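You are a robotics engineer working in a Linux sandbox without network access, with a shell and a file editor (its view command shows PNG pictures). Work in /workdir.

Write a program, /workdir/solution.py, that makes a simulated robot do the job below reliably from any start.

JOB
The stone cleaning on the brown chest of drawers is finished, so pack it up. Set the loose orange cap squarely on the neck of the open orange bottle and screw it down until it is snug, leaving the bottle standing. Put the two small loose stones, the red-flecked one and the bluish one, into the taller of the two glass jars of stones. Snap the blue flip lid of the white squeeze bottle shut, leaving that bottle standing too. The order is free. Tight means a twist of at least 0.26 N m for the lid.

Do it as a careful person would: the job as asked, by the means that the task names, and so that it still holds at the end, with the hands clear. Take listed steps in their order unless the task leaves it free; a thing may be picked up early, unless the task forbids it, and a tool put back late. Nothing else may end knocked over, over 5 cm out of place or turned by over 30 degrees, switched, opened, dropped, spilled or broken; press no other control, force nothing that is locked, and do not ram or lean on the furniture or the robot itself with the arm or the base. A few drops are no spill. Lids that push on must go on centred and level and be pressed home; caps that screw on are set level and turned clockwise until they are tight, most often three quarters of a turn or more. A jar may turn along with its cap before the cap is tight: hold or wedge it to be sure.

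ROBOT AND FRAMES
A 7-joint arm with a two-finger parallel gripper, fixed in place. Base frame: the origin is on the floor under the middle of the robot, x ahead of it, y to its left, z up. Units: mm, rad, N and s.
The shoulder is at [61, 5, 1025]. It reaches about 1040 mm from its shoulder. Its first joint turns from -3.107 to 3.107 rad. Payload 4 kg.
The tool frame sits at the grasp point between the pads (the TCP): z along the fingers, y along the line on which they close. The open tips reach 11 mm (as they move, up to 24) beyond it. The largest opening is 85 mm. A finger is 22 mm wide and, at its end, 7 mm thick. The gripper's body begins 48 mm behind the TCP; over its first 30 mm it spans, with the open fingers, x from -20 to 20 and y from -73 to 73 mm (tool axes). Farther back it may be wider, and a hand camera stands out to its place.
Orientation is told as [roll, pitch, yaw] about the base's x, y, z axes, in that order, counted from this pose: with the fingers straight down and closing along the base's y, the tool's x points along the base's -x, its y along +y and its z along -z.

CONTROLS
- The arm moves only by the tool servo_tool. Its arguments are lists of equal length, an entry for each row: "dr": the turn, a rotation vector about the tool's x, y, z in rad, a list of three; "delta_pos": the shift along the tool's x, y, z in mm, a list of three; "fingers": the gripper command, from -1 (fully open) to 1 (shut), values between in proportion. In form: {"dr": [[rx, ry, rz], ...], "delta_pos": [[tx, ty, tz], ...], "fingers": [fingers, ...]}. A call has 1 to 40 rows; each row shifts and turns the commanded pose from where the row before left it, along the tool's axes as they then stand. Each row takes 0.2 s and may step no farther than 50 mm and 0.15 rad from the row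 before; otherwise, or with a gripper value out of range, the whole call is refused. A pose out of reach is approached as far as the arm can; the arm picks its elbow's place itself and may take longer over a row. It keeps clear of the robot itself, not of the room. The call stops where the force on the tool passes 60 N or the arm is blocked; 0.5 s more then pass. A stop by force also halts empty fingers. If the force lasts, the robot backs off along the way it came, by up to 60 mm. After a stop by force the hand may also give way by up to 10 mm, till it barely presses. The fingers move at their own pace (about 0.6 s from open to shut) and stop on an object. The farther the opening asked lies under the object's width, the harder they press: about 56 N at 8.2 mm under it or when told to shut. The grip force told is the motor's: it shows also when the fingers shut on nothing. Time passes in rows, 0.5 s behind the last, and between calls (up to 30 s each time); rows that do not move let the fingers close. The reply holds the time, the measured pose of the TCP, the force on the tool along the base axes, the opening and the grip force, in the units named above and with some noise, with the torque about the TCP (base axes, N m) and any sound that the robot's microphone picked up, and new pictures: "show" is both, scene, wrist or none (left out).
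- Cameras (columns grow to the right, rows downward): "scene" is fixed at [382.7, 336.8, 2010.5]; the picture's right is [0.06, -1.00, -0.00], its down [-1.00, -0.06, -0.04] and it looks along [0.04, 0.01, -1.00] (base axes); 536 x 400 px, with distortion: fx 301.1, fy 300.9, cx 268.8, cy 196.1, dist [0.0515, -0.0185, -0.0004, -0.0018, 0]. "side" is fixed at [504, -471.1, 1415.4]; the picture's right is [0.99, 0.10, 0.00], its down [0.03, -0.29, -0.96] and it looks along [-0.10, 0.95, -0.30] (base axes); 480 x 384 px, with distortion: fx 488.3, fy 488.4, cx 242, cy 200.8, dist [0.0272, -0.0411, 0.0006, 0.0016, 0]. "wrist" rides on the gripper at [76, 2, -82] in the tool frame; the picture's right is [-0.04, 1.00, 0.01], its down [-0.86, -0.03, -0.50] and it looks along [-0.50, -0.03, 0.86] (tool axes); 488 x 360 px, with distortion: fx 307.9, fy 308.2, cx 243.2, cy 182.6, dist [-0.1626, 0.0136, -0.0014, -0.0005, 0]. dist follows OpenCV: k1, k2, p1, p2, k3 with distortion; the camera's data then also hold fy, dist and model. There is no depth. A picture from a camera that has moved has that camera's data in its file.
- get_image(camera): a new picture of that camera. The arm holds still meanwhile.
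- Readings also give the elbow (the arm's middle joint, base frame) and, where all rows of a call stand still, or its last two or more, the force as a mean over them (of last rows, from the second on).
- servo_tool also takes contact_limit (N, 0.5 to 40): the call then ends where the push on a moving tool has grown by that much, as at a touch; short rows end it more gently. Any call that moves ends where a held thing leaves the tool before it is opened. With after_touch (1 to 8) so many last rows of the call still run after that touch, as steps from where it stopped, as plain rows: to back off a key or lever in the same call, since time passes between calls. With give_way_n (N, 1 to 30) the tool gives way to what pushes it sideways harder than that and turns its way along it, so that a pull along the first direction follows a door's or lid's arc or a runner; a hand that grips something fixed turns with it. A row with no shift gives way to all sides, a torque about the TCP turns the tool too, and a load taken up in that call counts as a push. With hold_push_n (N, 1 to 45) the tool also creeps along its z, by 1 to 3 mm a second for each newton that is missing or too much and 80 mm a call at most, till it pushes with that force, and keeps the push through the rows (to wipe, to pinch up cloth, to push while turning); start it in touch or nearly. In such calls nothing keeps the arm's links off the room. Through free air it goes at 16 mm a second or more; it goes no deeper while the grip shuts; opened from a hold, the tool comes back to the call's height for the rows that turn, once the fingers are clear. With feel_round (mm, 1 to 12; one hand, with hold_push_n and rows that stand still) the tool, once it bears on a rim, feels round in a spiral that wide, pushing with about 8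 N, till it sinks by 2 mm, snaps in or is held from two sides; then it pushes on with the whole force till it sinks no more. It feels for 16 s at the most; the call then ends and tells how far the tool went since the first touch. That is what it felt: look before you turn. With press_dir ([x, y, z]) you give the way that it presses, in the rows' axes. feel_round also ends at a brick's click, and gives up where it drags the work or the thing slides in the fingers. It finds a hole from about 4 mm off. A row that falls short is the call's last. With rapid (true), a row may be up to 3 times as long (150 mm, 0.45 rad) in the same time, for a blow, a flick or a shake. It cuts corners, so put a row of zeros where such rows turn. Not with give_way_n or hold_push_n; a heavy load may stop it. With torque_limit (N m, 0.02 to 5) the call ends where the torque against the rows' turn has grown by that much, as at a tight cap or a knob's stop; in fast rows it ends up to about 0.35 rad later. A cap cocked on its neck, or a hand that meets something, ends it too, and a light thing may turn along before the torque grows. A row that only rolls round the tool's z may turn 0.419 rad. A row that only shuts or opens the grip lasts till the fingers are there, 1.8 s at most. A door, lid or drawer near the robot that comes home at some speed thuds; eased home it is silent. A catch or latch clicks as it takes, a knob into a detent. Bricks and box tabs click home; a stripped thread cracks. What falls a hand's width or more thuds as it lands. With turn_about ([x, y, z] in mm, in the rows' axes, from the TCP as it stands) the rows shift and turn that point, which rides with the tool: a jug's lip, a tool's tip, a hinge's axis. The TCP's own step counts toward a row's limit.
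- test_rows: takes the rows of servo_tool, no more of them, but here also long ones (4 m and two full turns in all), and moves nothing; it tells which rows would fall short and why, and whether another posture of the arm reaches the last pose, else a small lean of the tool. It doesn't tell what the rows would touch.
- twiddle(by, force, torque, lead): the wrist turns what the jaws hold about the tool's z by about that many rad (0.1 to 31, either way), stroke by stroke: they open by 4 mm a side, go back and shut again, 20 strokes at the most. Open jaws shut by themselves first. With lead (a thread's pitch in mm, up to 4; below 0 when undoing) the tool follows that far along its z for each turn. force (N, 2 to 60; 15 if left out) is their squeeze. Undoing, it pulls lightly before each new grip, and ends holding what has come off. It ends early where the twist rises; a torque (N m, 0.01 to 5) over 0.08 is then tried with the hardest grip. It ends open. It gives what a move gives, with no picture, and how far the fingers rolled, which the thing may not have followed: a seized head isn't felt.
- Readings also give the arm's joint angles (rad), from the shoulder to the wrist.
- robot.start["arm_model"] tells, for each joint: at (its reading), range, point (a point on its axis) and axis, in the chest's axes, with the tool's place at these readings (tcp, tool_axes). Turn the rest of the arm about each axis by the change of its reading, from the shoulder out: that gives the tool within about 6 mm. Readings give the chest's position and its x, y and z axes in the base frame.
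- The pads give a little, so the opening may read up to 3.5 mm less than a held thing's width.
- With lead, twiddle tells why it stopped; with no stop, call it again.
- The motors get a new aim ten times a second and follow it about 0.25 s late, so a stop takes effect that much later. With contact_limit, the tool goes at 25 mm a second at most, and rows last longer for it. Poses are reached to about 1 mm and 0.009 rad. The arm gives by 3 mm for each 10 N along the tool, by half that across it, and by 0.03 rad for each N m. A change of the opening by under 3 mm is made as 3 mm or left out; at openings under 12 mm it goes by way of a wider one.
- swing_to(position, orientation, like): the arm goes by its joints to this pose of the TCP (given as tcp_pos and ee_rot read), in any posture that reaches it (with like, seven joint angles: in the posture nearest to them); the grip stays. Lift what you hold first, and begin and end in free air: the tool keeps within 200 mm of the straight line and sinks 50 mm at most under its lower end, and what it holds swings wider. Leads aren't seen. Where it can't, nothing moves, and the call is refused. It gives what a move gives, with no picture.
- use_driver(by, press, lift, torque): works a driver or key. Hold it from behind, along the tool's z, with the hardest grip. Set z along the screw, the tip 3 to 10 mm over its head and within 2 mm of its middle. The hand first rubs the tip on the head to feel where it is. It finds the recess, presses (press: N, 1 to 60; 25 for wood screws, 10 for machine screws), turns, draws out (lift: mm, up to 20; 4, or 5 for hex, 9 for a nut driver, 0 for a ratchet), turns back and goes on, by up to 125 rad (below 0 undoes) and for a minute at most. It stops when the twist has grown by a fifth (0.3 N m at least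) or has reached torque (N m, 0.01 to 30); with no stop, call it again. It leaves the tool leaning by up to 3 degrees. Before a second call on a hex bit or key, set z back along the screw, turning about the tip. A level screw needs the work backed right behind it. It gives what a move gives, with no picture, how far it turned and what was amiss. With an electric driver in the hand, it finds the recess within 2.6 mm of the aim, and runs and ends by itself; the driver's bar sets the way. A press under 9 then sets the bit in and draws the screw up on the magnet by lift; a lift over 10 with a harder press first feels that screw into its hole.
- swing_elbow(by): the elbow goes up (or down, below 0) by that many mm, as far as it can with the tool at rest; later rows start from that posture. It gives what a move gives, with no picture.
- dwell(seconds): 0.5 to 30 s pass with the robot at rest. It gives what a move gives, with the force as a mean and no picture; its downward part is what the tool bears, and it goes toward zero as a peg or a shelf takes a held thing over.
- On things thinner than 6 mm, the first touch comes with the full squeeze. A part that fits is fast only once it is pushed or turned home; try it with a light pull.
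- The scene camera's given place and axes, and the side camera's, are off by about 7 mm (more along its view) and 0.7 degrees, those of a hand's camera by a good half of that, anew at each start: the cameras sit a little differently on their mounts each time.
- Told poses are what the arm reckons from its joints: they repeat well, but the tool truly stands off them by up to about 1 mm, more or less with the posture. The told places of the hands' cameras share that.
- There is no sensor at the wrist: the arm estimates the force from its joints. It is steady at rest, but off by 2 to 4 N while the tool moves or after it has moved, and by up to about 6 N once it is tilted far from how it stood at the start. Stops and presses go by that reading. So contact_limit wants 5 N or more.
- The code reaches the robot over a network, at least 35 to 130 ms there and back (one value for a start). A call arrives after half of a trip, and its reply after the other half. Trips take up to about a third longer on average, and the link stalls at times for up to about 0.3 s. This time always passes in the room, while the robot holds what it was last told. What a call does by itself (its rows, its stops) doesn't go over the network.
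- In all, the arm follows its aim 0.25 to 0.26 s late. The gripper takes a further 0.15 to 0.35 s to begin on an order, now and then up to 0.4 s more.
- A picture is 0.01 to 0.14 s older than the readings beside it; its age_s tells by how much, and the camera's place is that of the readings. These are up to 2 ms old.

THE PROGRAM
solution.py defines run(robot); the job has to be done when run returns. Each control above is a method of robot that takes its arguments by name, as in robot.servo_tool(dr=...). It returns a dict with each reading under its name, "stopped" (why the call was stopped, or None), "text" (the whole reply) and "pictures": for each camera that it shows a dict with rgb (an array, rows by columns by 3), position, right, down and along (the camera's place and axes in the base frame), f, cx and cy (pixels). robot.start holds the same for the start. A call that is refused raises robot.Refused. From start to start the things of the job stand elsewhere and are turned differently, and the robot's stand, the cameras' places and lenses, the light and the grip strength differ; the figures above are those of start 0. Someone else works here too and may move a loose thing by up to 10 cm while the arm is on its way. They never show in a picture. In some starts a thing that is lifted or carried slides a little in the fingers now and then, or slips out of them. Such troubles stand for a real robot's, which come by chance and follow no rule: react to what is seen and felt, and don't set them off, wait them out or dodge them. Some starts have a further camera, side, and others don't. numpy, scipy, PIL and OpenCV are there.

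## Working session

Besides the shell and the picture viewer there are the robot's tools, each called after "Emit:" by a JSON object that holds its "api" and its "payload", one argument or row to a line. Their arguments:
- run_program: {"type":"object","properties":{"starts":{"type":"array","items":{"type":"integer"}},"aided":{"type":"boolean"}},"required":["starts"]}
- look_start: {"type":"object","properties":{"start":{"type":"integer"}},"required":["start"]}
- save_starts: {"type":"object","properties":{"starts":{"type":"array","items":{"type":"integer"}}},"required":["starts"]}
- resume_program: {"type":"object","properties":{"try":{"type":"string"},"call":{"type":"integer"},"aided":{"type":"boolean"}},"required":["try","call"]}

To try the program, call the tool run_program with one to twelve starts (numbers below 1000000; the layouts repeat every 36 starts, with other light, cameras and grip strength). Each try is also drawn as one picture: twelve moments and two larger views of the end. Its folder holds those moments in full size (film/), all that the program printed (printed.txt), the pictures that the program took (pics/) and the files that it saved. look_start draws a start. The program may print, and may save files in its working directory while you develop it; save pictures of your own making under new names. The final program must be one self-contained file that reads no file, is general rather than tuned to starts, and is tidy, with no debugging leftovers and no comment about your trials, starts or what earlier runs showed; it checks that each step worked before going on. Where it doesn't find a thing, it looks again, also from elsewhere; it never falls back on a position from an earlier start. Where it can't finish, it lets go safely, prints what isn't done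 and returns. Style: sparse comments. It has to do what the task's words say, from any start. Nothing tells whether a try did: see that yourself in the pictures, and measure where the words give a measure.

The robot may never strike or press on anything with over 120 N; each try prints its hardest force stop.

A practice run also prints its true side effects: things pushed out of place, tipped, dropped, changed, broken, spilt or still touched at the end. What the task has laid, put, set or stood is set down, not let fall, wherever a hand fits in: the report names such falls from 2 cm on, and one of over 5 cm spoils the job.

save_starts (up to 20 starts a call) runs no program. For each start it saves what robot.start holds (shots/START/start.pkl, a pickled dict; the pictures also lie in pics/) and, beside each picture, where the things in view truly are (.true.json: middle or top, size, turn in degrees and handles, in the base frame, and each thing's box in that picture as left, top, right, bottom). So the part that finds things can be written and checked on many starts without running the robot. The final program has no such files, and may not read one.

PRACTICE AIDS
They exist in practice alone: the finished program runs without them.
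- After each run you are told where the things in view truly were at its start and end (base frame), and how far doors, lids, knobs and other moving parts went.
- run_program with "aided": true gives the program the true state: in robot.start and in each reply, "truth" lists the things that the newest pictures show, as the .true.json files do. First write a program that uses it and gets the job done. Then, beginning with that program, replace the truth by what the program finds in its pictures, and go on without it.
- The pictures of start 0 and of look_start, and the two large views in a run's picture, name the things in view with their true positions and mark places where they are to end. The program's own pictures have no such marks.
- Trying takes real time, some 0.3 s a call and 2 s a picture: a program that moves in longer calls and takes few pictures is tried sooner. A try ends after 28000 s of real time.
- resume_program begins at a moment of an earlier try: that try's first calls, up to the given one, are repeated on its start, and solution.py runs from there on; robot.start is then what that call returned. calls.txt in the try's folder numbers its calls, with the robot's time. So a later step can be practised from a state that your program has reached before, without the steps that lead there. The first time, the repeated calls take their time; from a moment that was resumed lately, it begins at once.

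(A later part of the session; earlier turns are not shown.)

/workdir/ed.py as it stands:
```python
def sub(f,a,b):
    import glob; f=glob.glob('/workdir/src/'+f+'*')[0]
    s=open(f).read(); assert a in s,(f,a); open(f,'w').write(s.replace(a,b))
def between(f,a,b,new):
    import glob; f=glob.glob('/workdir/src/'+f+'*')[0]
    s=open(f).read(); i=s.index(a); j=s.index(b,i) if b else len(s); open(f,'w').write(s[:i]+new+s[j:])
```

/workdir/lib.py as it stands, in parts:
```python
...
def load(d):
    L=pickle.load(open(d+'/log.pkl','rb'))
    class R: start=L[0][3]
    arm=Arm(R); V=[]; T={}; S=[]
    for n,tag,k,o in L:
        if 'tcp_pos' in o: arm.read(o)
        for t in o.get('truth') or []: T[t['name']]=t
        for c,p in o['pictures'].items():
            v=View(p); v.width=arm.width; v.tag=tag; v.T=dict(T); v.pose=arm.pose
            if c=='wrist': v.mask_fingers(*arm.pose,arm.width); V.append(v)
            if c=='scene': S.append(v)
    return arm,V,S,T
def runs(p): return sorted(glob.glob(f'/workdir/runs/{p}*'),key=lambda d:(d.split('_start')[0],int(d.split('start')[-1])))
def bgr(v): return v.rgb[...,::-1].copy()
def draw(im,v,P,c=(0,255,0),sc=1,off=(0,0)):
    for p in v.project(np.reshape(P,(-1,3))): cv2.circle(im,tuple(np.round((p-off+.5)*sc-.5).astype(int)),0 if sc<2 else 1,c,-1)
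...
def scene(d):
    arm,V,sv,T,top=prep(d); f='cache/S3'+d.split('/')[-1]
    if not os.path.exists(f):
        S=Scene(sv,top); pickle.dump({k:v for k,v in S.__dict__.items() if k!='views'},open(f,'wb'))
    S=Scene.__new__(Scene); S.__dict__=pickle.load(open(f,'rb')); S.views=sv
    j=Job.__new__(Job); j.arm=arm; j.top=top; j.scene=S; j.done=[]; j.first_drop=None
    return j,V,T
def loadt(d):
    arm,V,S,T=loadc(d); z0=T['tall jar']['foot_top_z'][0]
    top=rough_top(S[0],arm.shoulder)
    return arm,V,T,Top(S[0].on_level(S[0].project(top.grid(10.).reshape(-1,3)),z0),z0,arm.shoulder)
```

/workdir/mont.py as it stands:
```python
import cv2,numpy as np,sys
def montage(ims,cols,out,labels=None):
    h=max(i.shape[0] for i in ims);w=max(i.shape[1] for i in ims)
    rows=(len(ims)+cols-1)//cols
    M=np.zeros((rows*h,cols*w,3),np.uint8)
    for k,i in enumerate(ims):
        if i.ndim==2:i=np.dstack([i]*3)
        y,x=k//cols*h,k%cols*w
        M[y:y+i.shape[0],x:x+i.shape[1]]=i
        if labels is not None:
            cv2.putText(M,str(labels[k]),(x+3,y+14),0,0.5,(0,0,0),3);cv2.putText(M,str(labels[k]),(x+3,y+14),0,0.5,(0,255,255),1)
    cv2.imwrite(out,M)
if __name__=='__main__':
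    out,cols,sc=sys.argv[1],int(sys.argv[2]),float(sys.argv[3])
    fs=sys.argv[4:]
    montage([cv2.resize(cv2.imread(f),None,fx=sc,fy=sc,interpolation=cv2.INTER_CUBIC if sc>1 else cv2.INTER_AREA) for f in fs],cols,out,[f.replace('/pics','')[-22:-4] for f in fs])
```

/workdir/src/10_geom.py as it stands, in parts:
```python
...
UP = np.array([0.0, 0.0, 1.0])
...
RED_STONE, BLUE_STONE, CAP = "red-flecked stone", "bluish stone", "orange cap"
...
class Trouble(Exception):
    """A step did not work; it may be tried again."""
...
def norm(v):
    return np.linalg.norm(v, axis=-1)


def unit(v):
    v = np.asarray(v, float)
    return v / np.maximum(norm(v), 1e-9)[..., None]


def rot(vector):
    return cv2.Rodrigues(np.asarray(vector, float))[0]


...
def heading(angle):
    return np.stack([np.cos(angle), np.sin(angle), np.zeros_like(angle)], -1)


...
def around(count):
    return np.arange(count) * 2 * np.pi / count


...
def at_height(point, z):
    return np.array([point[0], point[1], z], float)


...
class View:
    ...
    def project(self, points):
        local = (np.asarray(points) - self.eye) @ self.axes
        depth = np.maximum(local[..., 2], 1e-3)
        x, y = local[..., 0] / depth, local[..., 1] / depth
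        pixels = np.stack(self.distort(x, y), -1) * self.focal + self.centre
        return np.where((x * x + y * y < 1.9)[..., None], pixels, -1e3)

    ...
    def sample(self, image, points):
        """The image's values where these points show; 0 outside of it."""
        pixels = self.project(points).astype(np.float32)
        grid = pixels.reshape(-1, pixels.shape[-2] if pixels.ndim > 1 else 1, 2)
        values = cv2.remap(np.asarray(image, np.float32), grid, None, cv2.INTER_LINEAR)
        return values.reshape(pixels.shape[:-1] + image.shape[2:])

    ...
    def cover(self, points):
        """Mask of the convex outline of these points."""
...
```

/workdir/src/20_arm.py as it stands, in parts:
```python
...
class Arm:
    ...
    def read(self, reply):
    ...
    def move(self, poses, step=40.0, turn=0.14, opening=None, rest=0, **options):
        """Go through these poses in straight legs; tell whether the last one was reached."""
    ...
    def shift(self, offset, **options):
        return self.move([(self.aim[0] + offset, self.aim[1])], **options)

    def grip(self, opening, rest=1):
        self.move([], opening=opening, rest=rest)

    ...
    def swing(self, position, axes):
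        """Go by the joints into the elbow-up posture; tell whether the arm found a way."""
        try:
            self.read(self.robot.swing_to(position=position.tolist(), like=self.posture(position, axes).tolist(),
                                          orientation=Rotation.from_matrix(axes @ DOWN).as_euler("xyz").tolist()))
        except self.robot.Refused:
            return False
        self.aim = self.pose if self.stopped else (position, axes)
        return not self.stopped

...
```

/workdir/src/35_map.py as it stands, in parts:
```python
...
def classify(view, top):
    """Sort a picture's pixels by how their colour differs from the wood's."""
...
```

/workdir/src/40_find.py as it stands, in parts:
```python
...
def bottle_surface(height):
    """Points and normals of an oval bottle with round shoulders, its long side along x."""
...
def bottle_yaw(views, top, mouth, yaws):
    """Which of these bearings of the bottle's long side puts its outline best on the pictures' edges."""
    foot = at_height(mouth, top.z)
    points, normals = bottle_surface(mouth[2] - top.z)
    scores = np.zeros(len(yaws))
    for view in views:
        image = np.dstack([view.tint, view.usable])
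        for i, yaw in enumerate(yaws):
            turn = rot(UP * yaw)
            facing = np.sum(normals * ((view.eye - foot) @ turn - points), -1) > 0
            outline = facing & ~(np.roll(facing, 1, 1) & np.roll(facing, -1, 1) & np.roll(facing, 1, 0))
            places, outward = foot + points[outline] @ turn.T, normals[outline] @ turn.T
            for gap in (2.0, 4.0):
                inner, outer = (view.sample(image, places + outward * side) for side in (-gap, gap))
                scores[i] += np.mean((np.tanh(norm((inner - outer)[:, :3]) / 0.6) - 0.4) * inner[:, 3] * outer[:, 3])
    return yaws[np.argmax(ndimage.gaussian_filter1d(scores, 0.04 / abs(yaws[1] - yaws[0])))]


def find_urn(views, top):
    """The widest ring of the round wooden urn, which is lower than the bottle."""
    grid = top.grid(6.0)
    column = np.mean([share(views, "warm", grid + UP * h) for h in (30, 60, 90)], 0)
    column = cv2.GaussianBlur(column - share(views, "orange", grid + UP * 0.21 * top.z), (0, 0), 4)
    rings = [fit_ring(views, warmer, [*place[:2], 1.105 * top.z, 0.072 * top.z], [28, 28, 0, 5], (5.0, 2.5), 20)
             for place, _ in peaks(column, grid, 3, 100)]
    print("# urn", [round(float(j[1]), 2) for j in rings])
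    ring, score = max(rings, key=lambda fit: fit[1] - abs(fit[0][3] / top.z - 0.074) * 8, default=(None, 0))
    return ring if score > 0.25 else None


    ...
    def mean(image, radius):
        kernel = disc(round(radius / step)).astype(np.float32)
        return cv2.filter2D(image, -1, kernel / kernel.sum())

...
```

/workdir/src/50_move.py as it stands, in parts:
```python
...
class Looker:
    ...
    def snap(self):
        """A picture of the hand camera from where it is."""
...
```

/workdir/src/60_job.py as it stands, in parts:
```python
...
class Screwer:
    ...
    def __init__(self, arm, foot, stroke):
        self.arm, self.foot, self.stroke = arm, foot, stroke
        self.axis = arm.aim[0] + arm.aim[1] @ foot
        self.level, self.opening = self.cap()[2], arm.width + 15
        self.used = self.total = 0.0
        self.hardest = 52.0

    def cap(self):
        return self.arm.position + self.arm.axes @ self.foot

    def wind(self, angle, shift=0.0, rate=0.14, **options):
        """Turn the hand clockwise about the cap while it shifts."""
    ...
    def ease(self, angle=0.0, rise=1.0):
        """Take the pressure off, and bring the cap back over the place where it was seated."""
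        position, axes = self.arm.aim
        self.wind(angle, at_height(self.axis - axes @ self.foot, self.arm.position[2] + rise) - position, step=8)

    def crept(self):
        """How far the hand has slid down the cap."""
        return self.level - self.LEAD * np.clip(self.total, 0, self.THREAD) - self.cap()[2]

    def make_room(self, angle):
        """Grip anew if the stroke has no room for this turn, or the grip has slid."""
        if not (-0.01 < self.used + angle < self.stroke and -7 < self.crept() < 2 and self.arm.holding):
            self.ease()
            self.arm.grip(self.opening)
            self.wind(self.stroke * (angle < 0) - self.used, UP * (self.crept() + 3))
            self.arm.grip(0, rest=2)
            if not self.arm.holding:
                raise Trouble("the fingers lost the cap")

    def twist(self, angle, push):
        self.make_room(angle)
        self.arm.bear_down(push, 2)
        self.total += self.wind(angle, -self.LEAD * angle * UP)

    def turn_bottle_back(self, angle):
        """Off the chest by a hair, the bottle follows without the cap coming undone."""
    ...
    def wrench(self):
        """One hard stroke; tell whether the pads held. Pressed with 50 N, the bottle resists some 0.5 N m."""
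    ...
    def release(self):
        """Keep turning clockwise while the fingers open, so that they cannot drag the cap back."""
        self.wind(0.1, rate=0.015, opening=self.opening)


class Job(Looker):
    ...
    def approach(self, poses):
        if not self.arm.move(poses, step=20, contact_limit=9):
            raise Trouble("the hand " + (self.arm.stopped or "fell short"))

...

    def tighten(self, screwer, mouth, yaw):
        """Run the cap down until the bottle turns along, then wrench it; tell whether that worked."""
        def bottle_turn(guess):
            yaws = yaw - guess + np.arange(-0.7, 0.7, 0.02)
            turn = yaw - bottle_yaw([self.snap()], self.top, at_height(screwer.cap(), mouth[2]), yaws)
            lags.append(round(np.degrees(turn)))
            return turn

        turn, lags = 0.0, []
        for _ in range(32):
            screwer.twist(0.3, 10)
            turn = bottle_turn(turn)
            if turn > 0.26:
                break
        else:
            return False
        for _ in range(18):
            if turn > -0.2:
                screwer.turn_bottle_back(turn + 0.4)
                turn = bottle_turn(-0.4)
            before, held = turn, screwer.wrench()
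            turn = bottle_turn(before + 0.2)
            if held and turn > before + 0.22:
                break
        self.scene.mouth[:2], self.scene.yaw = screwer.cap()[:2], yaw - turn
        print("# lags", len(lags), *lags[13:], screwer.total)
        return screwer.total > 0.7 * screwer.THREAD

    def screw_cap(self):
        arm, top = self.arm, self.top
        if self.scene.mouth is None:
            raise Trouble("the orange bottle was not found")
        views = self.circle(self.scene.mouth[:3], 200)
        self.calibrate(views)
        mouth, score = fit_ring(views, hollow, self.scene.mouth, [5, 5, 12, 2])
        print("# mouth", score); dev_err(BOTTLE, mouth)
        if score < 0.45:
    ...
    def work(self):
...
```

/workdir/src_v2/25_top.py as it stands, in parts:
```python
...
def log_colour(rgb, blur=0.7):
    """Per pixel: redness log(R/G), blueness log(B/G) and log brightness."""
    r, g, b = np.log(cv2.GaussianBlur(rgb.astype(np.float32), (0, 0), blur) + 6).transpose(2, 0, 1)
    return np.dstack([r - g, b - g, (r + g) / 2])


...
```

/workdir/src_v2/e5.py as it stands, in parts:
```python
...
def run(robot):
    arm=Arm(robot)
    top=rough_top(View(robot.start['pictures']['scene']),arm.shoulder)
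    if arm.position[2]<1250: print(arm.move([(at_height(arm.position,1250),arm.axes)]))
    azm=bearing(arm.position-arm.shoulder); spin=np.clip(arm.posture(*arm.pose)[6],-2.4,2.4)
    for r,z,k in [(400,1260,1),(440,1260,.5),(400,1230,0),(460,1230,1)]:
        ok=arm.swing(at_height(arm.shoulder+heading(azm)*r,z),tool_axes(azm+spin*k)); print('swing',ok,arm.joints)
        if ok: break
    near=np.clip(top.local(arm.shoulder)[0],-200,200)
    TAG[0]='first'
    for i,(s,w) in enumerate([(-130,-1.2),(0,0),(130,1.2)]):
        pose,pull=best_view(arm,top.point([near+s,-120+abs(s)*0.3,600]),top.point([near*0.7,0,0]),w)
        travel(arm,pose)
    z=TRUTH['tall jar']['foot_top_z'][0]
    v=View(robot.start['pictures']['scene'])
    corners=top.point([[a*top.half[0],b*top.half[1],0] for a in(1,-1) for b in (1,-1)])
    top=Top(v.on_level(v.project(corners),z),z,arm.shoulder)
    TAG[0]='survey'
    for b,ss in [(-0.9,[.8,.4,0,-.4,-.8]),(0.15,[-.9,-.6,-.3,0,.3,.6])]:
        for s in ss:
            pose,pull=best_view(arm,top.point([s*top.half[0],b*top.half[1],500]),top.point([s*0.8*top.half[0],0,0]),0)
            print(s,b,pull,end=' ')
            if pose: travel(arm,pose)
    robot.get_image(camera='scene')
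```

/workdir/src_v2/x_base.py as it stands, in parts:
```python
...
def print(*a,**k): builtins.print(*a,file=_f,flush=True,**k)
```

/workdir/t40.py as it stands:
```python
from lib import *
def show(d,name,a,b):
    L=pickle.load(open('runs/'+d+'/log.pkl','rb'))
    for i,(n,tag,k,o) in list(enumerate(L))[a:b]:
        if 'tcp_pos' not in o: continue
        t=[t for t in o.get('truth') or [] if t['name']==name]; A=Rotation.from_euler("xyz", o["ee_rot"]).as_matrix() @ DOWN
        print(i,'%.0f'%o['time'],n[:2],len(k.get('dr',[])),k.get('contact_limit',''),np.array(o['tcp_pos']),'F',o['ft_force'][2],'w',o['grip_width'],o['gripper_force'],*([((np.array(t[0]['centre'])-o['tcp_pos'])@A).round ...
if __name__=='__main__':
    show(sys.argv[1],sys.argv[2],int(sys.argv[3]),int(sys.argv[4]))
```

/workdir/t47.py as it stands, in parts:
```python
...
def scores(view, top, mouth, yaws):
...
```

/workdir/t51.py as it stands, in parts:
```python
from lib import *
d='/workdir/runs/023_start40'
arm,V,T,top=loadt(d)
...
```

View /workdir/v1.png

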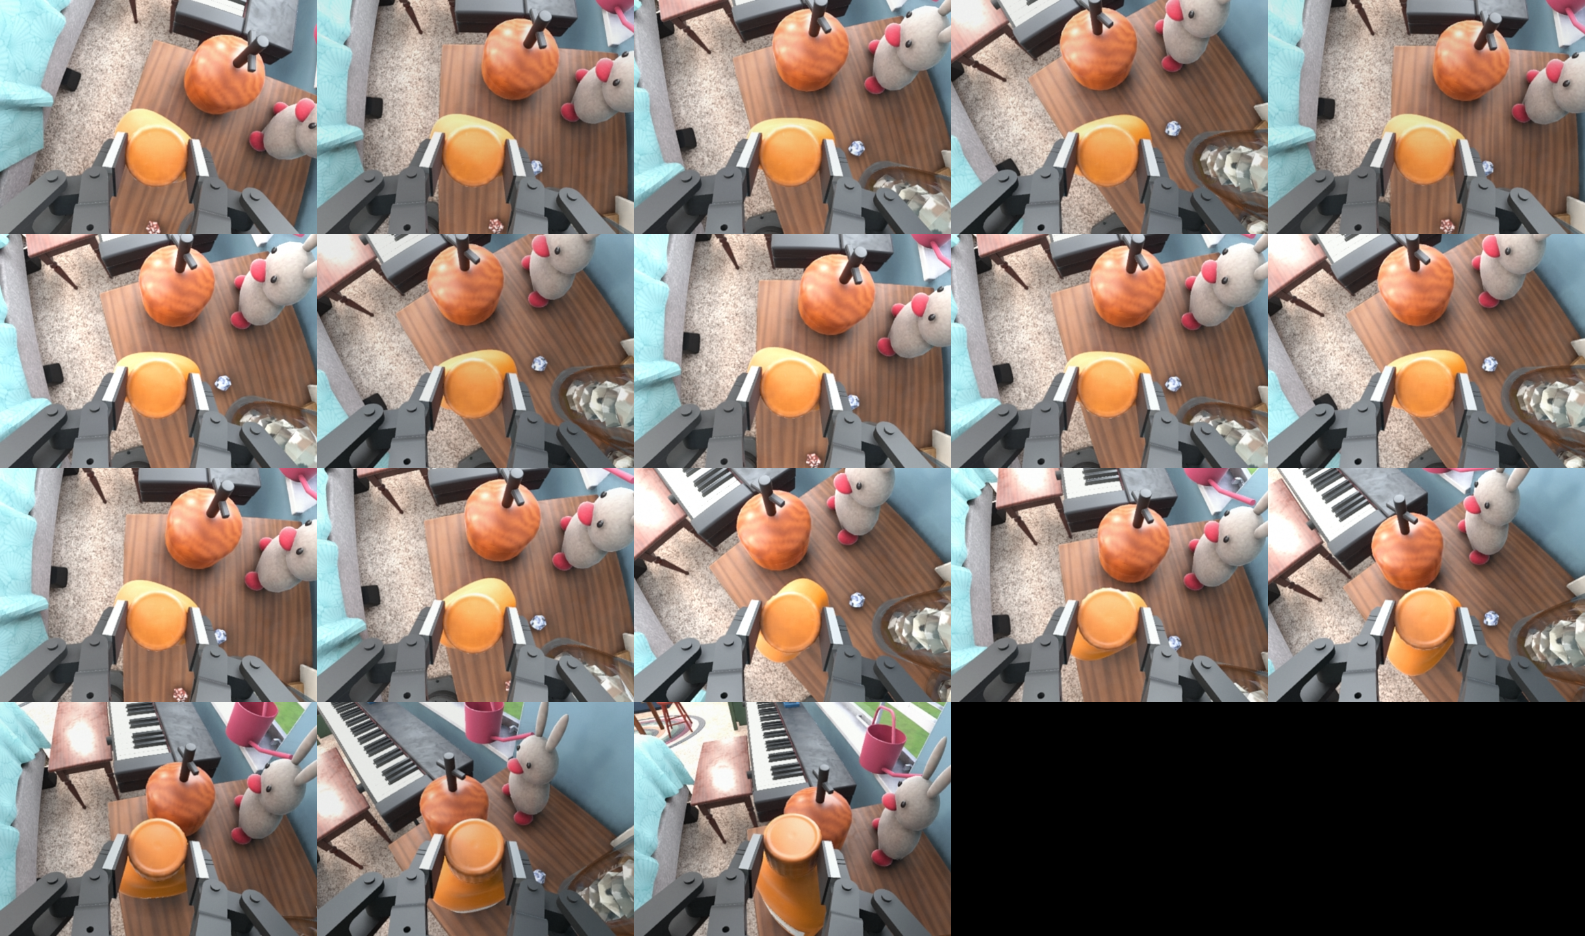

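```bash
cd /workdir && cat > t52.py <<'E'
from lib import *
for d in sum([runs(a) for a in sys.argv[1:]],[]):
    arm,V,T,top=loadt(d)
    A=[v for v in V if v.tag==CAP]
    C=[v for v in A if 33<v.width<46 and 'lid' in v.T and v.T['lid']['centre'][2]<v.T['cleaner bottle']['foot_top_z'][1]+3 and v.T['lid']['centre'][2]>top.z+100]
    for v in A[:4]: classify(v,top)
    b=A[3].T['cleaner bottle']; y=np.radians(b['yaw']); m=at_height(b['centre'],b['foot_top_z'][1]-15)
    e0=np.degrees(bottle_yaw(A[:4],top,m,y+np.arange(-.7,.7,.02))-y); E=[]
    for v in C:
        classify(v,top); b=v.T['cleaner bottle']; y=np.radians(b['yaw']); c=v.T['lid']; m=at_height(c['centre'],b['foot_top_z'][1]-15)
        ring=heading(around(16))*(v.width/2+1.5)+at_height(m,c['foot_top_z'][0]+3)
        v.usable&=~v.cover(np.vstack([ring-UP,ring+27*UP]))
        E.append(round(np.degrees(bottle_yaw([v],top,m,y+np.arange(-.7,.7,.02))-y)))
    print(d[-11:],'%.0f:'%e0,*E,flush=True)
E
python3 t52.py 022 023 021_start4 021_start1; python3 t40.py 023_start40 lid 120 215 | cut -c1-110 | awk 'NR%2==0 || /row/'
```

```text
/022_start4 1: -5 -3 -2 2 3 -2 1 2 -3 0 0 -1 0 0 -1 1 0 0 5 6
/022_start6 0: 0 0 0 0 -1 -2 -1 1 2 1 3 -3 1 3 2 5 0 1 -1 5 2
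/022_start9 0: -3 -2 -1 13 2 3 2 -8 -10 -13 2 9 -1 -2 -2
022_start13 -1: 0 -1 1 0 -1 -1 -2 -1 1 -5 -3 2 5 3 -1 -2 0 0 -1 -1 -1
/023_start2 0: -2 0 1 0 0 0 1 1 0 0 -1 -1 0 1 -1 1 3 0 -1
/023_start5 -1: -2 1 2 0 -2 -1 -1 3 6 3 -1 -2 -1 1 0 -1 1 1 -1 0
/023_start9 0: -1 -2 -1 1 1 1 1 2 2 -1 3 0 0 -2 -2 -3 0 -2 -3 -6
023_start12 0: 1 0 0 0 1 1 0 -1 -2 -1 1 0 -1 3 -1 0 1 0 0 -1
023_start18 0: 1 3 0 -2 -3 1 0 -2 -2 3 2 -2 -3 5 1 -3 -1 0 0 -2
023_start40 0: -1 0 3 5 0 5 3 0 1 2 -1 5 3 0 -3 39 28 -24
/021_start4 0: -6 -7 -1 0 1 -1 -1 1 2 3 -2 0 1 2 -1 1 2 2 -1 2 3 2 -3 5 -1
/021_start1 0: -1 0 -2 -1 2 1 -2 1 -1 0 2 0 2 1 -1 2 0 -1 3 2 0
021_start13 -1: 0 2 2 -5 0 1 5 5 0 0 -1 2 2 1 2 -3 -2 -2 -5 -5
021_start15 0: 1 0 2 1 2 0 -1 1 -1 -2 -3 -1 -1 0 1 -1 2 3 2 3
121 228 se 1  [ 385.   635.5 1144.2] F -1.7 w 57.1 0.0 [-7. -3. 24.] 0 
123 231 se 2  [ 388.7  633.8 1143.4] F -1.8 w 42.3 47.6 [-5.  0. 24.] 0 
125 233 se 2  [ 388.6  633.3 1143.3] F 7.7 w 42.3 46.8 [-5.  1. 24.] 0 
127 235 se 3  [ 386.6  633.8 1143.3] F 6.5 w 42.3 48.0 [-5.  0. 24.] 0 
129 237 se 2  [ 386.7  634.1 1143.4] F -3.1 w 42.3 47.3 [-5.  0. 25.] 0 
131 241 se 7  [ 383.6  636.1 1143.3] F -2.5 w 57.1 0.1 [-6. -3. 23.] 0 
133 244 se 2  [ 384.5  636.1 1147.9] F -10.6 w 42.3 47.4 [-7. -1. 24.] 0 
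135 248 se 5  [ 386.8  633.6 1143.8] F -8.8 w 42.3 47.1 [-7. -0. 24.] 1 
137 250 se 2  [ 386.3  633.4 1143.6] F -0.1 w 42.3 48.2 [-7. -1. 24.] 0 
139 252 se 2  [ 385.9  633.7 1143.6] F 8.3 w 42.3 47.7 [-7. -0. 24.] 0 
141 254 se 2  [ 386.5  633.7 1143.6] F 14.4 w 42.3 47.1 [-7.  0. 24.] 0 
143 256 se 2  [ 386.3  633.2 1143.4] F 21.0 w 42.3 47.0 [-7.  0. 24.] 0 
145 259 se 3  [ 385.8  633.6 1143.3] F 26.1 w 42.3 48.0 [-6. -0. 24.] 1 
146 260 se 1  [ 384.3  635.7 1142.3] F -2.0 w 42.3 47.7 [-6.  0. 23.] 1 in row 1: the arm was blocked; t
147 261 se 1  [ 382.3  633.6 1142. ] F -6.9 w 42.3 47.8 [-6.  1. 23.] 1 
149 263 se 1  [ 381.9  633.5 1141.9] F -8.9 w 42.3 47.0 [-6. -0. 23.] 0 
151 266 se 8  [ 389.4  631.4 1141.5] F -1.7 w 57.1 0.1 [-4. -0. 24.] 0 
153 269 se 2  [ 389.1  630.9 1141.3] F 1.7 w 42.3 48.0 [-4. -0. 23.] 0 
155 271 se 2  [ 389.1  631.  1141.1] F 9.6 w 42.3 47.5 [-4. -0. 24.] 0 
157 273 se 2  [ 389.   630.7 1141.2] F 16.7 w 42.3 47.8 [-4.  0. 24.] 0 
159 275 se 2  [ 389.   630.7 1141.1] F 24.4 w 42.3 47.8 [-4.  0. 24.] 0 
161 278 se 3  [ 387.9  631.1 1141.1] F 27.1 w 42.3 47.6 [-5. -0. 23.] 1 
162 279 se 1  [ 388.8  633.2 1140.9] F -0.2 w 42.3 47.6 [-4.  0. 24.] 1 in row 1: the arm was blocked; t
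163 280 se 1  [ 384.8  629.1 1140.3] F -3.3 w 42.3 48.1 [-5.  0. 23.] 1 
165 282 se 2  [ 383.7  628.7 1140.2] F 1.4 w 42.3 47.4 [-4.  0. 23.] 1 
167 284 se 2  [ 384.6  629.6 1140.3] F 8.7 w 42.3 47.1 [-4.  0. 23.] 1 
169 286 se 2  [ 383.9  629.5 1140.1] F 15.5 w 42.3 47.4 [-5. -0. 23.] 1 
171 288 se 2  [ 384.1  629.3 1139.7] F 21.7 w 42.3 47.4 [-5. -0. 23.] 1 
173 290 se 1  [ 384.1  628.6 1139.5] F 27.1 w 42.3 47.0 [-5. -0. 22.] 1 
175 292 se 1  [ 380.2  632.4 1138.6] F 1.9 w 42.8 47.9 [-5.  0. 23.] 0 in row 1: the arm was blocked; t
177 294 se 1  [ 379.2  630.5 1138.5] F -2.2 w 42.8 47.3 [-5.  1. 23.] 1 
179 296 se 1  [ 379.   629.5 1138.5] F -2.5 w 57.6 0.1 [-3. -4. 25.] 0 
181 300 se 2  [ 391.1  626.3 1140.5] F -2.3 w 42.3 47.2 [-4.  0. 27.] 0 
183 302 se 2  [ 391.   626.4 1140.1] F 6.2 w 42.3 47.5 [-3.  0. 27.] 0 
185 304 se 2  [ 390.6  626.  1139.8] F 13.7 w 42.3 47.8 [-3.  0. 27.] 0 
187 306 se 2  [ 390.6  625.7 1139.7] F 22.5 w 42.3 47.2 [-4.  0. 26.] 0 
189 308 se 2  [ 390.7  626.5 1139.7] F 30.7 w 42.3 47.5 [-4.  0. 26.] 0 
191 311 se 1  [ 385.5  630.3 1138.7] F -1.4 w 42.3 48.0 [-4.  0. 26.] 1 in row 1: the arm was blocked; t
193 312 se 1  [ 383.1  624.1 1139.1] F -1.5 w 42.3 47.6 [-4. -0. 26.] 2 
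195 314 se 2  [ 382.9  624.1 1139. ] F 5.4 w 42.3 47.3 [-4.  0. 26.] 2 
197 316 se 2  [ 383.1  624.4 1138.5] F 13.5 w 42.3 47.7 [-4. -0. 25.] 2 
199 318 se 2  [ 383.5  623.8 1138.1] F 19.6 w 42.3 47.3 [-4.  0. 26.] 2 
201 320 se 2  [ 382.2  623.8 1138.1] F 26.2 w 42.3 48.1 [-4.  0. 26.] 2 
203 323 se 1  [ 381.6  631.  1135.9] F 0.7 w 42.3 48.0 [-4.  1. 25.] 1 in row 1: the arm was blocked; t
205 326 se 1  [ 373.9  626.3 1136.4] F -0.5 w 42.3 48.2 [-4.  0. 25.] 3 
207 328 se 1  [ 372.9  626.5 1136.5] F -1.6 w 57.1 0.1 [ 3. -1. 38.] 1 
209 332 se 2  [ 391.2  620.7 1138.1] F 0.2 w 40.5 47.8 [-1.  0. 32.] 2 
211 334 se 2  [ 391.2  620.9 1138. ] F 9.8 w 40.5 48.2 [-1.  1. 32.] 2 
213 336 se 2  [ 391.2  620.8 1137.6] F 19.9 w 40.5 47.0 [-1.  0. 32.] 2 
```

```bash
cd /workdir && ls runs/023_start40 && cat > replay.py <<'E'
"""replay.py: Replay(d) is a fake robot that returns the logged replies in order."""
from lib import *
import lib,re
class End(BaseException): pass
class Replay:
    class Refused(Exception): pass
    def __init__(s,d,stop=10**6):
        s.L=[l for l in pickle.load(open(d+'/log.pkl','rb'))[:stop] if l[0]!='get_image']; s.start=s.L[0][3]; s.i=0
    def __getattr__(s,n):
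        def f(**k):
            if s.i+1>=len(s.L): raise End
            if s.L[s.i+1][0]!=n:
                if n=='swing_to': raise s.Refused
                print('MISMATCH',s.i,n); raise End
            s.i+=1; return s.L[s.i][3]
        return f
lib.TAG=['']
for n in set(re.findall(r'dev_\w+',open('/workdir/src/60_job.py').read())): setattr(lib,n,lambda *a:None)
def replay(d,stop=10**6):
    j=Job(Replay(d,stop))
    try: j.work()
    except End: pass
    return j
E
cat > t53.py <<'E'
from replay import *
K=[]; f=lib.bottle_yaw
def g(v,top,m,y):
    r=f(v,top,m,y); K.append((v,top,m,y,r)); return r
lib.bottle_yaw=g; lib.print=lambda *a,**k:None
j=replay('/workdir/runs/023_start40',137)
for v,top,m,y,r in K: print(len(v),m,np.degrees(r).round())
print(j.calibration.mount*[1,1,1,1e3,1e3,1e3],np.load('cache/023_start40.npy')*[1,1,1,1e3,1e3,1e3])
pickle.dump(K,open('cache/K40','wb'))
E
time python3 t53.py
```

```text
calls.txt
film
film.png
log.pkl
out.txt
pics
printed.txt
solution.py
15 [ 386.6  639.5 1109.8   16.8] 158.0
4 [ 387.5  639.5 1111.5   17.7] 158.0
1 [ 386.9  637.9 1111.5] 155.0
1 [ 386.7  638.4 1111.5] 164.0
1 [ 386.4  638.9 1111.5] 167.0
1 [ 386.9  638.8 1111.5] 152.0
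1 [ 386.9  639.7 1111.5] 164.0
1 [ 386.5  639.5 1111.5] 165.0
1 [ 387.3  639.3 1111.5] 147.0
1 [ 386.8  639.6 1111.5] 167.0
1 [ 387.7  640.2 1111.5] 165.0
1 [ 387.2  639.6 1111.5] 142.0
1 [ 388.6  638.7 1111.5] 204.0
[ -2.    1.8  -2.4 -10.3   0.1  -4.1] [ -2.    1.9  -2.2 -10.3   0.2  -4.4]
real	0m28.710s
user	0m29.137s
sys	0m1.531s
```

```bash
cd /workdir && cat > t54.py <<'E'
from lib import *
K=pickle.load(open('cache/K40','rb')); ims=[]
for v,top,m,y,r in K[8:13]:
    v=v[0]
    for yaw,c in ((r,(0,0,255)),(np.radians(155 if r<3.2 else 193),(0,255,0))):
        im=bgr(v); im[~v.usable]//=2; im=cv2.resize(im[140:320,150:340],None,fx=2,fy=2,interpolation=cv2.INTER_CUBIC)
        foot=at_height(m,top.z); P,N=bottle_surface(m[2]-top.z); turn=rot(UP*yaw)
        f=np.sum(N*((v.eye-foot)@turn-P),-1)>0; o=f&~(np.roll(f,1,1)&np.roll(f,-1,1)&np.roll(f,1,0))
        draw(im,v,foot+P[o]@turn.T,c,2,(150,140)); ims.append(im)
montage(ims[::2]+ims[1::2],5,'v1.png')
E
sed -i 's/^from lib import \*/from lib import *\nimport lib/' t54.py; python3 t54.py
```

```text
(no output)
```

View /workdir/v1.png

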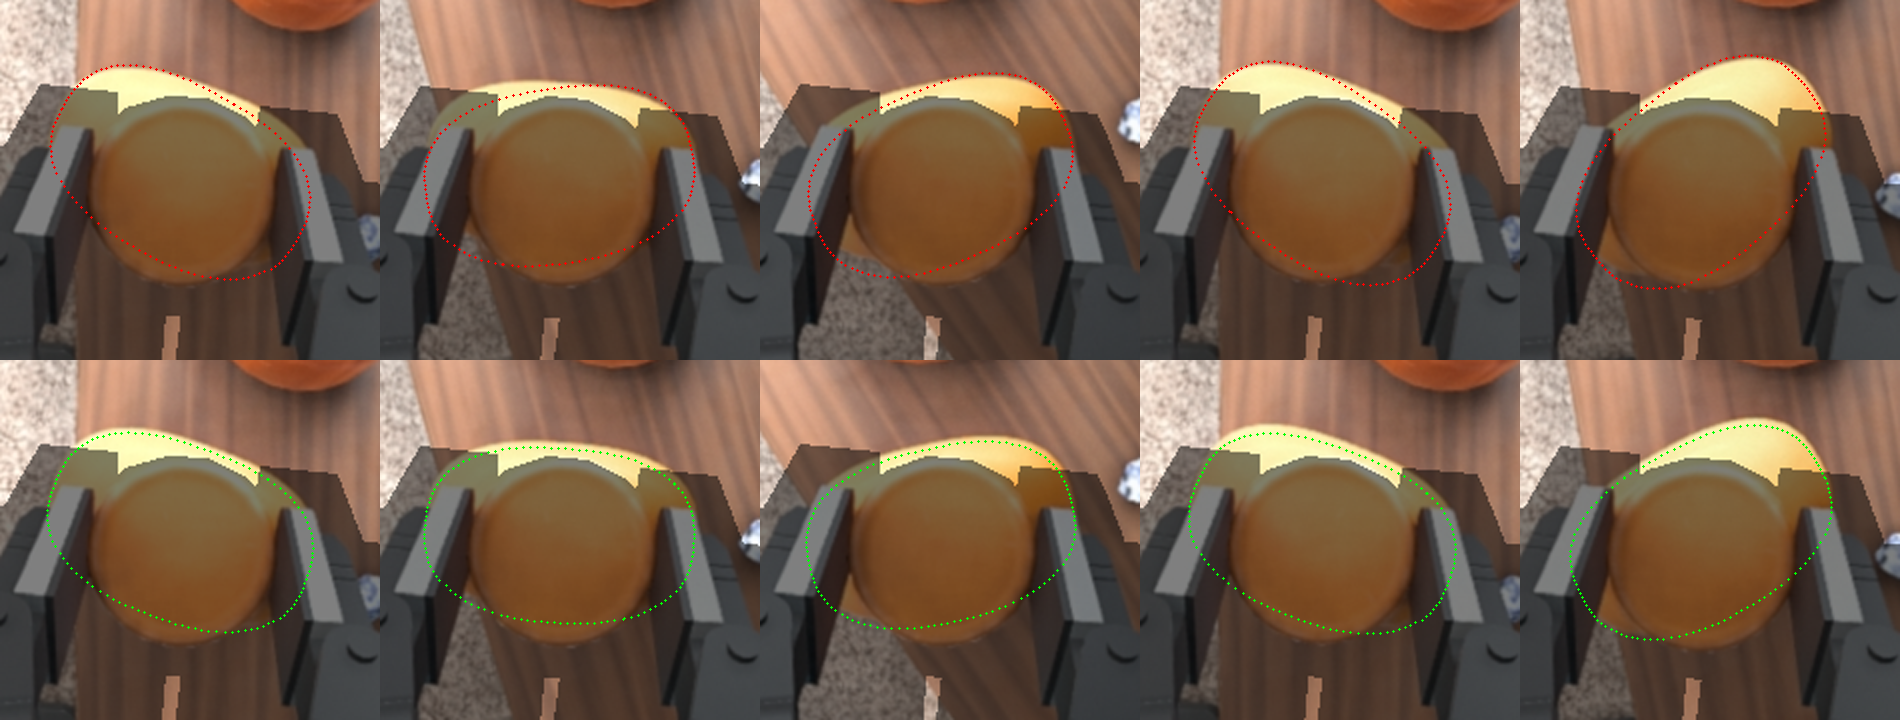

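```bash
cd /workdir && python3 - <<'E'
from ed import *
between('40','    scores = np.zeros(len(yaws))\n','def find_urn','''    scores, offsets = np.zeros((len(yaws), 9)), np.arange(-7, 8)[:, None, None]
    for view in views:
        image = np.dstack([view.tint, view.usable])
        for i, yaw in enumerate(yaws):
            turn = rot(UP * yaw)
            facing = np.sum(normals * ((view.eye - foot) @ turn - points), -1) > 0
            outline = facing & ~(np.roll(facing, 1, 1) & np.roll(facing, -1, 1) & np.roll(facing, 1, 0))
            across = view.sample(image, foot + (points[outline] + offsets * normals[outline]) @ turn.T)
            inner, outer = across[:-6], across[6:]
            edge = np.tanh(norm((inner - outer)[..., :3]) / 0.6) - 0.4
            scores[i] += np.mean(edge * inner[..., 3] * outer[..., 3], 1)
    return yaws[np.argmax(ndimage.gaussian_filter1d(scores.max(1), 0.04 / abs(yaws[1] - yaws[0])))]


''')
sub('40','"""Which of these bearings of the bottle\'s long side puts its outline best on the pictures\' edges."""','"""Which bearing of the bottle\'s long side puts its outline, give or take 4 mm, best on the pictures\' edges."""')
E
cat > t55.py <<'E'
from lib import *
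import lib
K=pickle.load(open('cache/K40','rb'))
print([round(np.degrees(bottle_yaw(v,top,m,y))) for v,top,m,y,r in K])
E
python3 t55.py;  python3 t52.py 022 023 021_start4 021_start1
```

```text
[158, 158, 156, 163, 163, 155, 160, 159, 152, 157, 158, 152, 203]
/022_start4 1: -6 -1 0 0 11 -3 2 11 -3 0 10 -5 1 -1 -6 2 0 -1 7 17
/022_start6 0: -1 -1 -1 -1 0 -1 -1 2 3 0 5 -2 3 6 2 1 0 1 0 5 3
/022_start9 -1: -3 -2 2 0 2 3 3 -6 -3 -7 -10 -9 -3 5 2
022_start13 -1: -5 -7 -13 -1 2 13 2 6 1 -1 -7 -8 -16 -11 -6 0 14 9 8 9 3
/023_start2 0: -1 0 0 0 0 1 -1 1 0 0 -1 -1 0 2 -1 -1 1 -1 1
/023_start5 0: -2 1 -3 -1 -2 -1 -5 2 5 3 -2 -1 -1 1 -5 -1 2 2 -2 2
/023_start9 -1: -2 -7 -3 0 1 0 3 5 6 0 3 -2 0 -2 -3 -3 1 -3 -3 -6
023_start12 0: 0 0 0 0 1 1 -1 0 -2 1 3 1 1 3 -3 0 2 1 1 0
023_start18 -1: 8 5 0 -6 -9 3 -1 -5 -6 3 1 -3 -7 7 1 -5 -5 2 -5 -10
023_start40 0: 6 2 5 1 2 1 -1 2 1 0 3 3 7 39 15 39 -40 29
/021_start4 0: -6 -15 -17 13 11 -6 -3 3 -1 6 -3 3 -2 6 -5 3 0 5 -3 5 2 -1 -5 0 9
/021_start1 0: -1 0 -3 -1 1 2 1 2 2 0 2 -1 2 1 0 0 1 -2 6 2 0
021_start13 0: -3 -7 -14 -5 17 19 21 6 -5 -2 -3 -6 -15 -6 -13 -5 11 15 10 11
021_start15 -1: 3 3 1 0 0 0 -2 1 -1 -1 -1 0 0 2 1 0 3 2 5 2
```

```bash
cd /workdir && python3 - <<'E'
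from ed import *
between('40','    scores, offsets = np.zeros((len(yaws), 9))','def find_urn','''    scores, shifts = np.zeros(len(yaws)), np.arange(-4.5, 5, 1.5)
    for view in views:
        image = np.dstack([view.tint, view.usable])
        feet = foot + shifts[:, None, None] * unit(np.cross(UP, view.axes[:, 0]))
        for i, yaw in enumerate(yaws):
            turn = rot(UP * yaw)
            facing = np.sum(normals * ((view.eye - foot) @ turn - points), -1) > 0
            outline = facing & ~(np.roll(facing, 1, 1) & np.roll(facing, -1, 1) & np.roll(facing, 1, 0))
            places, gaps = feet + points[outline] @ turn.T, np.multiply.outer([[2], [4]], normals[outline] @ turn.T)
            inner, outer = view.sample(image, places - gaps), view.sample(image, places + gaps)
            edge = (np.tanh(norm((inner - outer)[..., :3]) / 0.6) - 0.4) * inner[..., 3] * outer[..., 3]
            scores[i] += np.max(edge.mean((0, 2)) * (1 - (shifts / 14) ** 2))
    return yaws[np.argmax(ndimage.gaussian_filter1d(scores, 0.04 / abs(yaws[1] - yaws[0])))]


''')
E
python3 t55.py;  time python3 t52.py 022 023 021_start4 021_start1
```

```text
[158, 158, 157, 162, 162, 156, 159, 158, 155, 156, 157, 154, 199]
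/022_start4 0: -3 1 1 0 3 -2 0 1 -2 0 1 -1 0 0 -1 1 0 -1 5 7
/022_start6 0: 0 0 0 0 0 -2 -1 1 2 1 3 -3 1 5 2 2 0 1 0 5 2
/022_start9 -1: -3 0 -6 14 2 3 1 -3 -5 -6 -5 5 1 3 1
022_start13 -1: 0 -1 0 0 -1 -1 -2 -1 1 -5 -3 2 5 2 -2 -1 0 0 -1 -1 -1
/023_start2 0: -2 0 1 0 0 0 1 1 0 0 -1 -1 0 1 -1 1 3 0 0
/023_start5 -1: -2 1 2 0 -2 -1 0 3 6 3 -1 -2 -1 1 0 -1 1 1 -1 0
/023_start9 -1: -1 -2 -1 1 1 1 1 2 3 -1 3 -1 0 -2 -2 -3 0 -2 -3 -6
023_start12 0: 0 0 0 0 1 1 0 -1 -2 -1 1 0 -3 3 -1 0 1 0 1 0
023_start18 0: 2 5 0 -2 -3 2 0 -2 -2 3 2 -2 -2 5 1 -1 -1 0 0 -2
023_start40 -1: 3 2 2 0 2 1 0 2 1 0 2 3 2 39 31 -7 -26 33
/021_start4 0: -2 -7 -8 0 2 -1 -1 1 2 2 -2 0 1 1 -2 1 1 2 -1 2 0 1 -1 1 0
/021_start1 0: -1 0 -2 -1 1 1 -1 1 1 1 2 1 2 1 -1 2 0 -1 3 2 0
021_start13 -1: 1 2 1 -3 0 1 5 5 0 1 -1 2 2 1 2 -3 -2 -2 -3 -3
021_start15 0: 1 0 2 1 2 0 -1 1 -1 -2 -3 -1 -1 -1 2 1 2 3 3 3
real	0m18.388s
user	0m18.191s
sys	0m0.353s
```

```bash
cd /workdir && python3 - <<'E'
from ed import *
sub('60','''        self.axis = arm.aim[0] + arm.aim[1] @ foot
''','''        self.axis, self.axes = arm.aim[0] + arm.aim[1] @ foot, arm.aim[1]
''')
between('60','    def make_room(self, angle):','    def twist(','''    def grip(self):
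        self.arm.grip(0, rest=2)
        if not self.arm.holding:
            raise Trouble("the fingers lost the cap")

    def make_room(self, angle):
        """Grip anew if the stroke has no room for this turn, or the grip has slid or tilted."""
        arm = self.arm
        sound = arm.holding and -7 < self.crept() < 2 and norm(arm.aim[1][2] - self.axes[2]) < 0.05
        if not (sound and -0.01 < self.used + angle < self.stroke):
            self.ease()
            arm.grip(self.opening)
            axes = rot(-UP * self.used) @ self.axes
            arm.move([(at_height(self.axis, self.cap()[2] + self.crept() + 3) - axes @ self.foot, axes)])
            self.wind(self.stroke * (angle < 0) - self.used)
            self.grip()

''')
between('60','    def tighten(self, screwer, mouth, yaw):','    def screw_cap','''    def snap_bottle(self, screwer):
        """A picture of the bottle; a hand that leans far has to let go and draw back, or the cap hides it."""
        arm, load = self.arm, self.load
        if load.pitch < 0.52:
            return self.snap()
        screwer.ease()
        screwer.release()
        self.load, low = None, arm.aim
        arm.shift(-80 * low[1][:, 2])
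        view = self.snap()
        self.approach([low])
        screwer.grip()
        self.load = load
        return view

    def tighten(self, screwer, mouth, yaw):
        """Run the cap down until the bottle turns along, then wrench it; tell whether that worked."""
        def bottle_turn(guess):
            yaws = yaw - guess + np.arange(-0.7, 0.7, 0.02)
            turn = yaw - bottle_yaw([self.snap_bottle(screwer)], self.top, at_height(screwer.cap(), mouth[2]), yaws)
            lags.append(round(np.degrees(turn)))
            return turn

        turn, followed, lags = 0.0, 0, []
        while turn < (0.26 if screwer.total > screwer.THREAD else 0.5):
            if screwer.total > 2 * screwer.THREAD or screwer.twist(0.3, 10) < 0.05:
                return False
            turn = bottle_turn(turn)
        for _ in range(18):
            if turn > -0.2:
                screwer.turn_bottle_back(turn + 0.4)
                turn = bottle_turn(-0.4)
            before, held = turn, screwer.wrench()
            turn = bottle_turn(before + 0.2)
            followed = followed + 1 if held and turn > before + 0.22 else 0
            if followed >= (1 if screwer.total > screwer.THREAD else 2):
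                break
        self.scene.mouth[:2], self.scene.yaw = screwer.cap()[:2], yaw - turn
        print("# lags", len(lags), *lags, screwer.total)
        return followed > 0 and screwer.total > 0.7 * screwer.THREAD

''')
sub('60','''        self.total += self.wind(angle, -self.LEAD * angle * UP)
''','''        angle = self.wind(angle, -self.LEAD * angle * UP)
        self.total += angle
        return angle
''')
E
cat > t56.py <<'E'
from lib import *
d='/workdir/runs/023_start12'
arm,V,T,top=loadt(d)
R=[v for v in V if v.tag==RED_STONE]; ims=[]; c=np.array(R[0].T['jasper stone']['centre'])
for v in R[:2]:
    classify(v,top); p=v.project(c).astype(int); s=np.s_[max(p[1]-50,0):p[1]+50,max(p[0]-50,0):p[0]+50]
    ims+=[bgr(v)[:,64:424]]+[cv2.resize(i[s],(360,360),interpolation=0) for i in (bgr(v),(~v.bare*255).astype(np.uint8),(v.stony*255).astype(np.uint8))]
    print((log_colour(v.rgb)-v.tint)[0,0]*100, v.tint[p[1]-5:p[1]+5,p[0]-5:p[0]+5].mean((0,1))*100)
montage(ims,4,'v1.png')
E
python3 t56.py
```

```text
[ 33.1 -26.8 446.8] [-4.8 14.2 39.6]
[ 31.9 -24.4 477.1] [-6.5 12.3 19.3]
```

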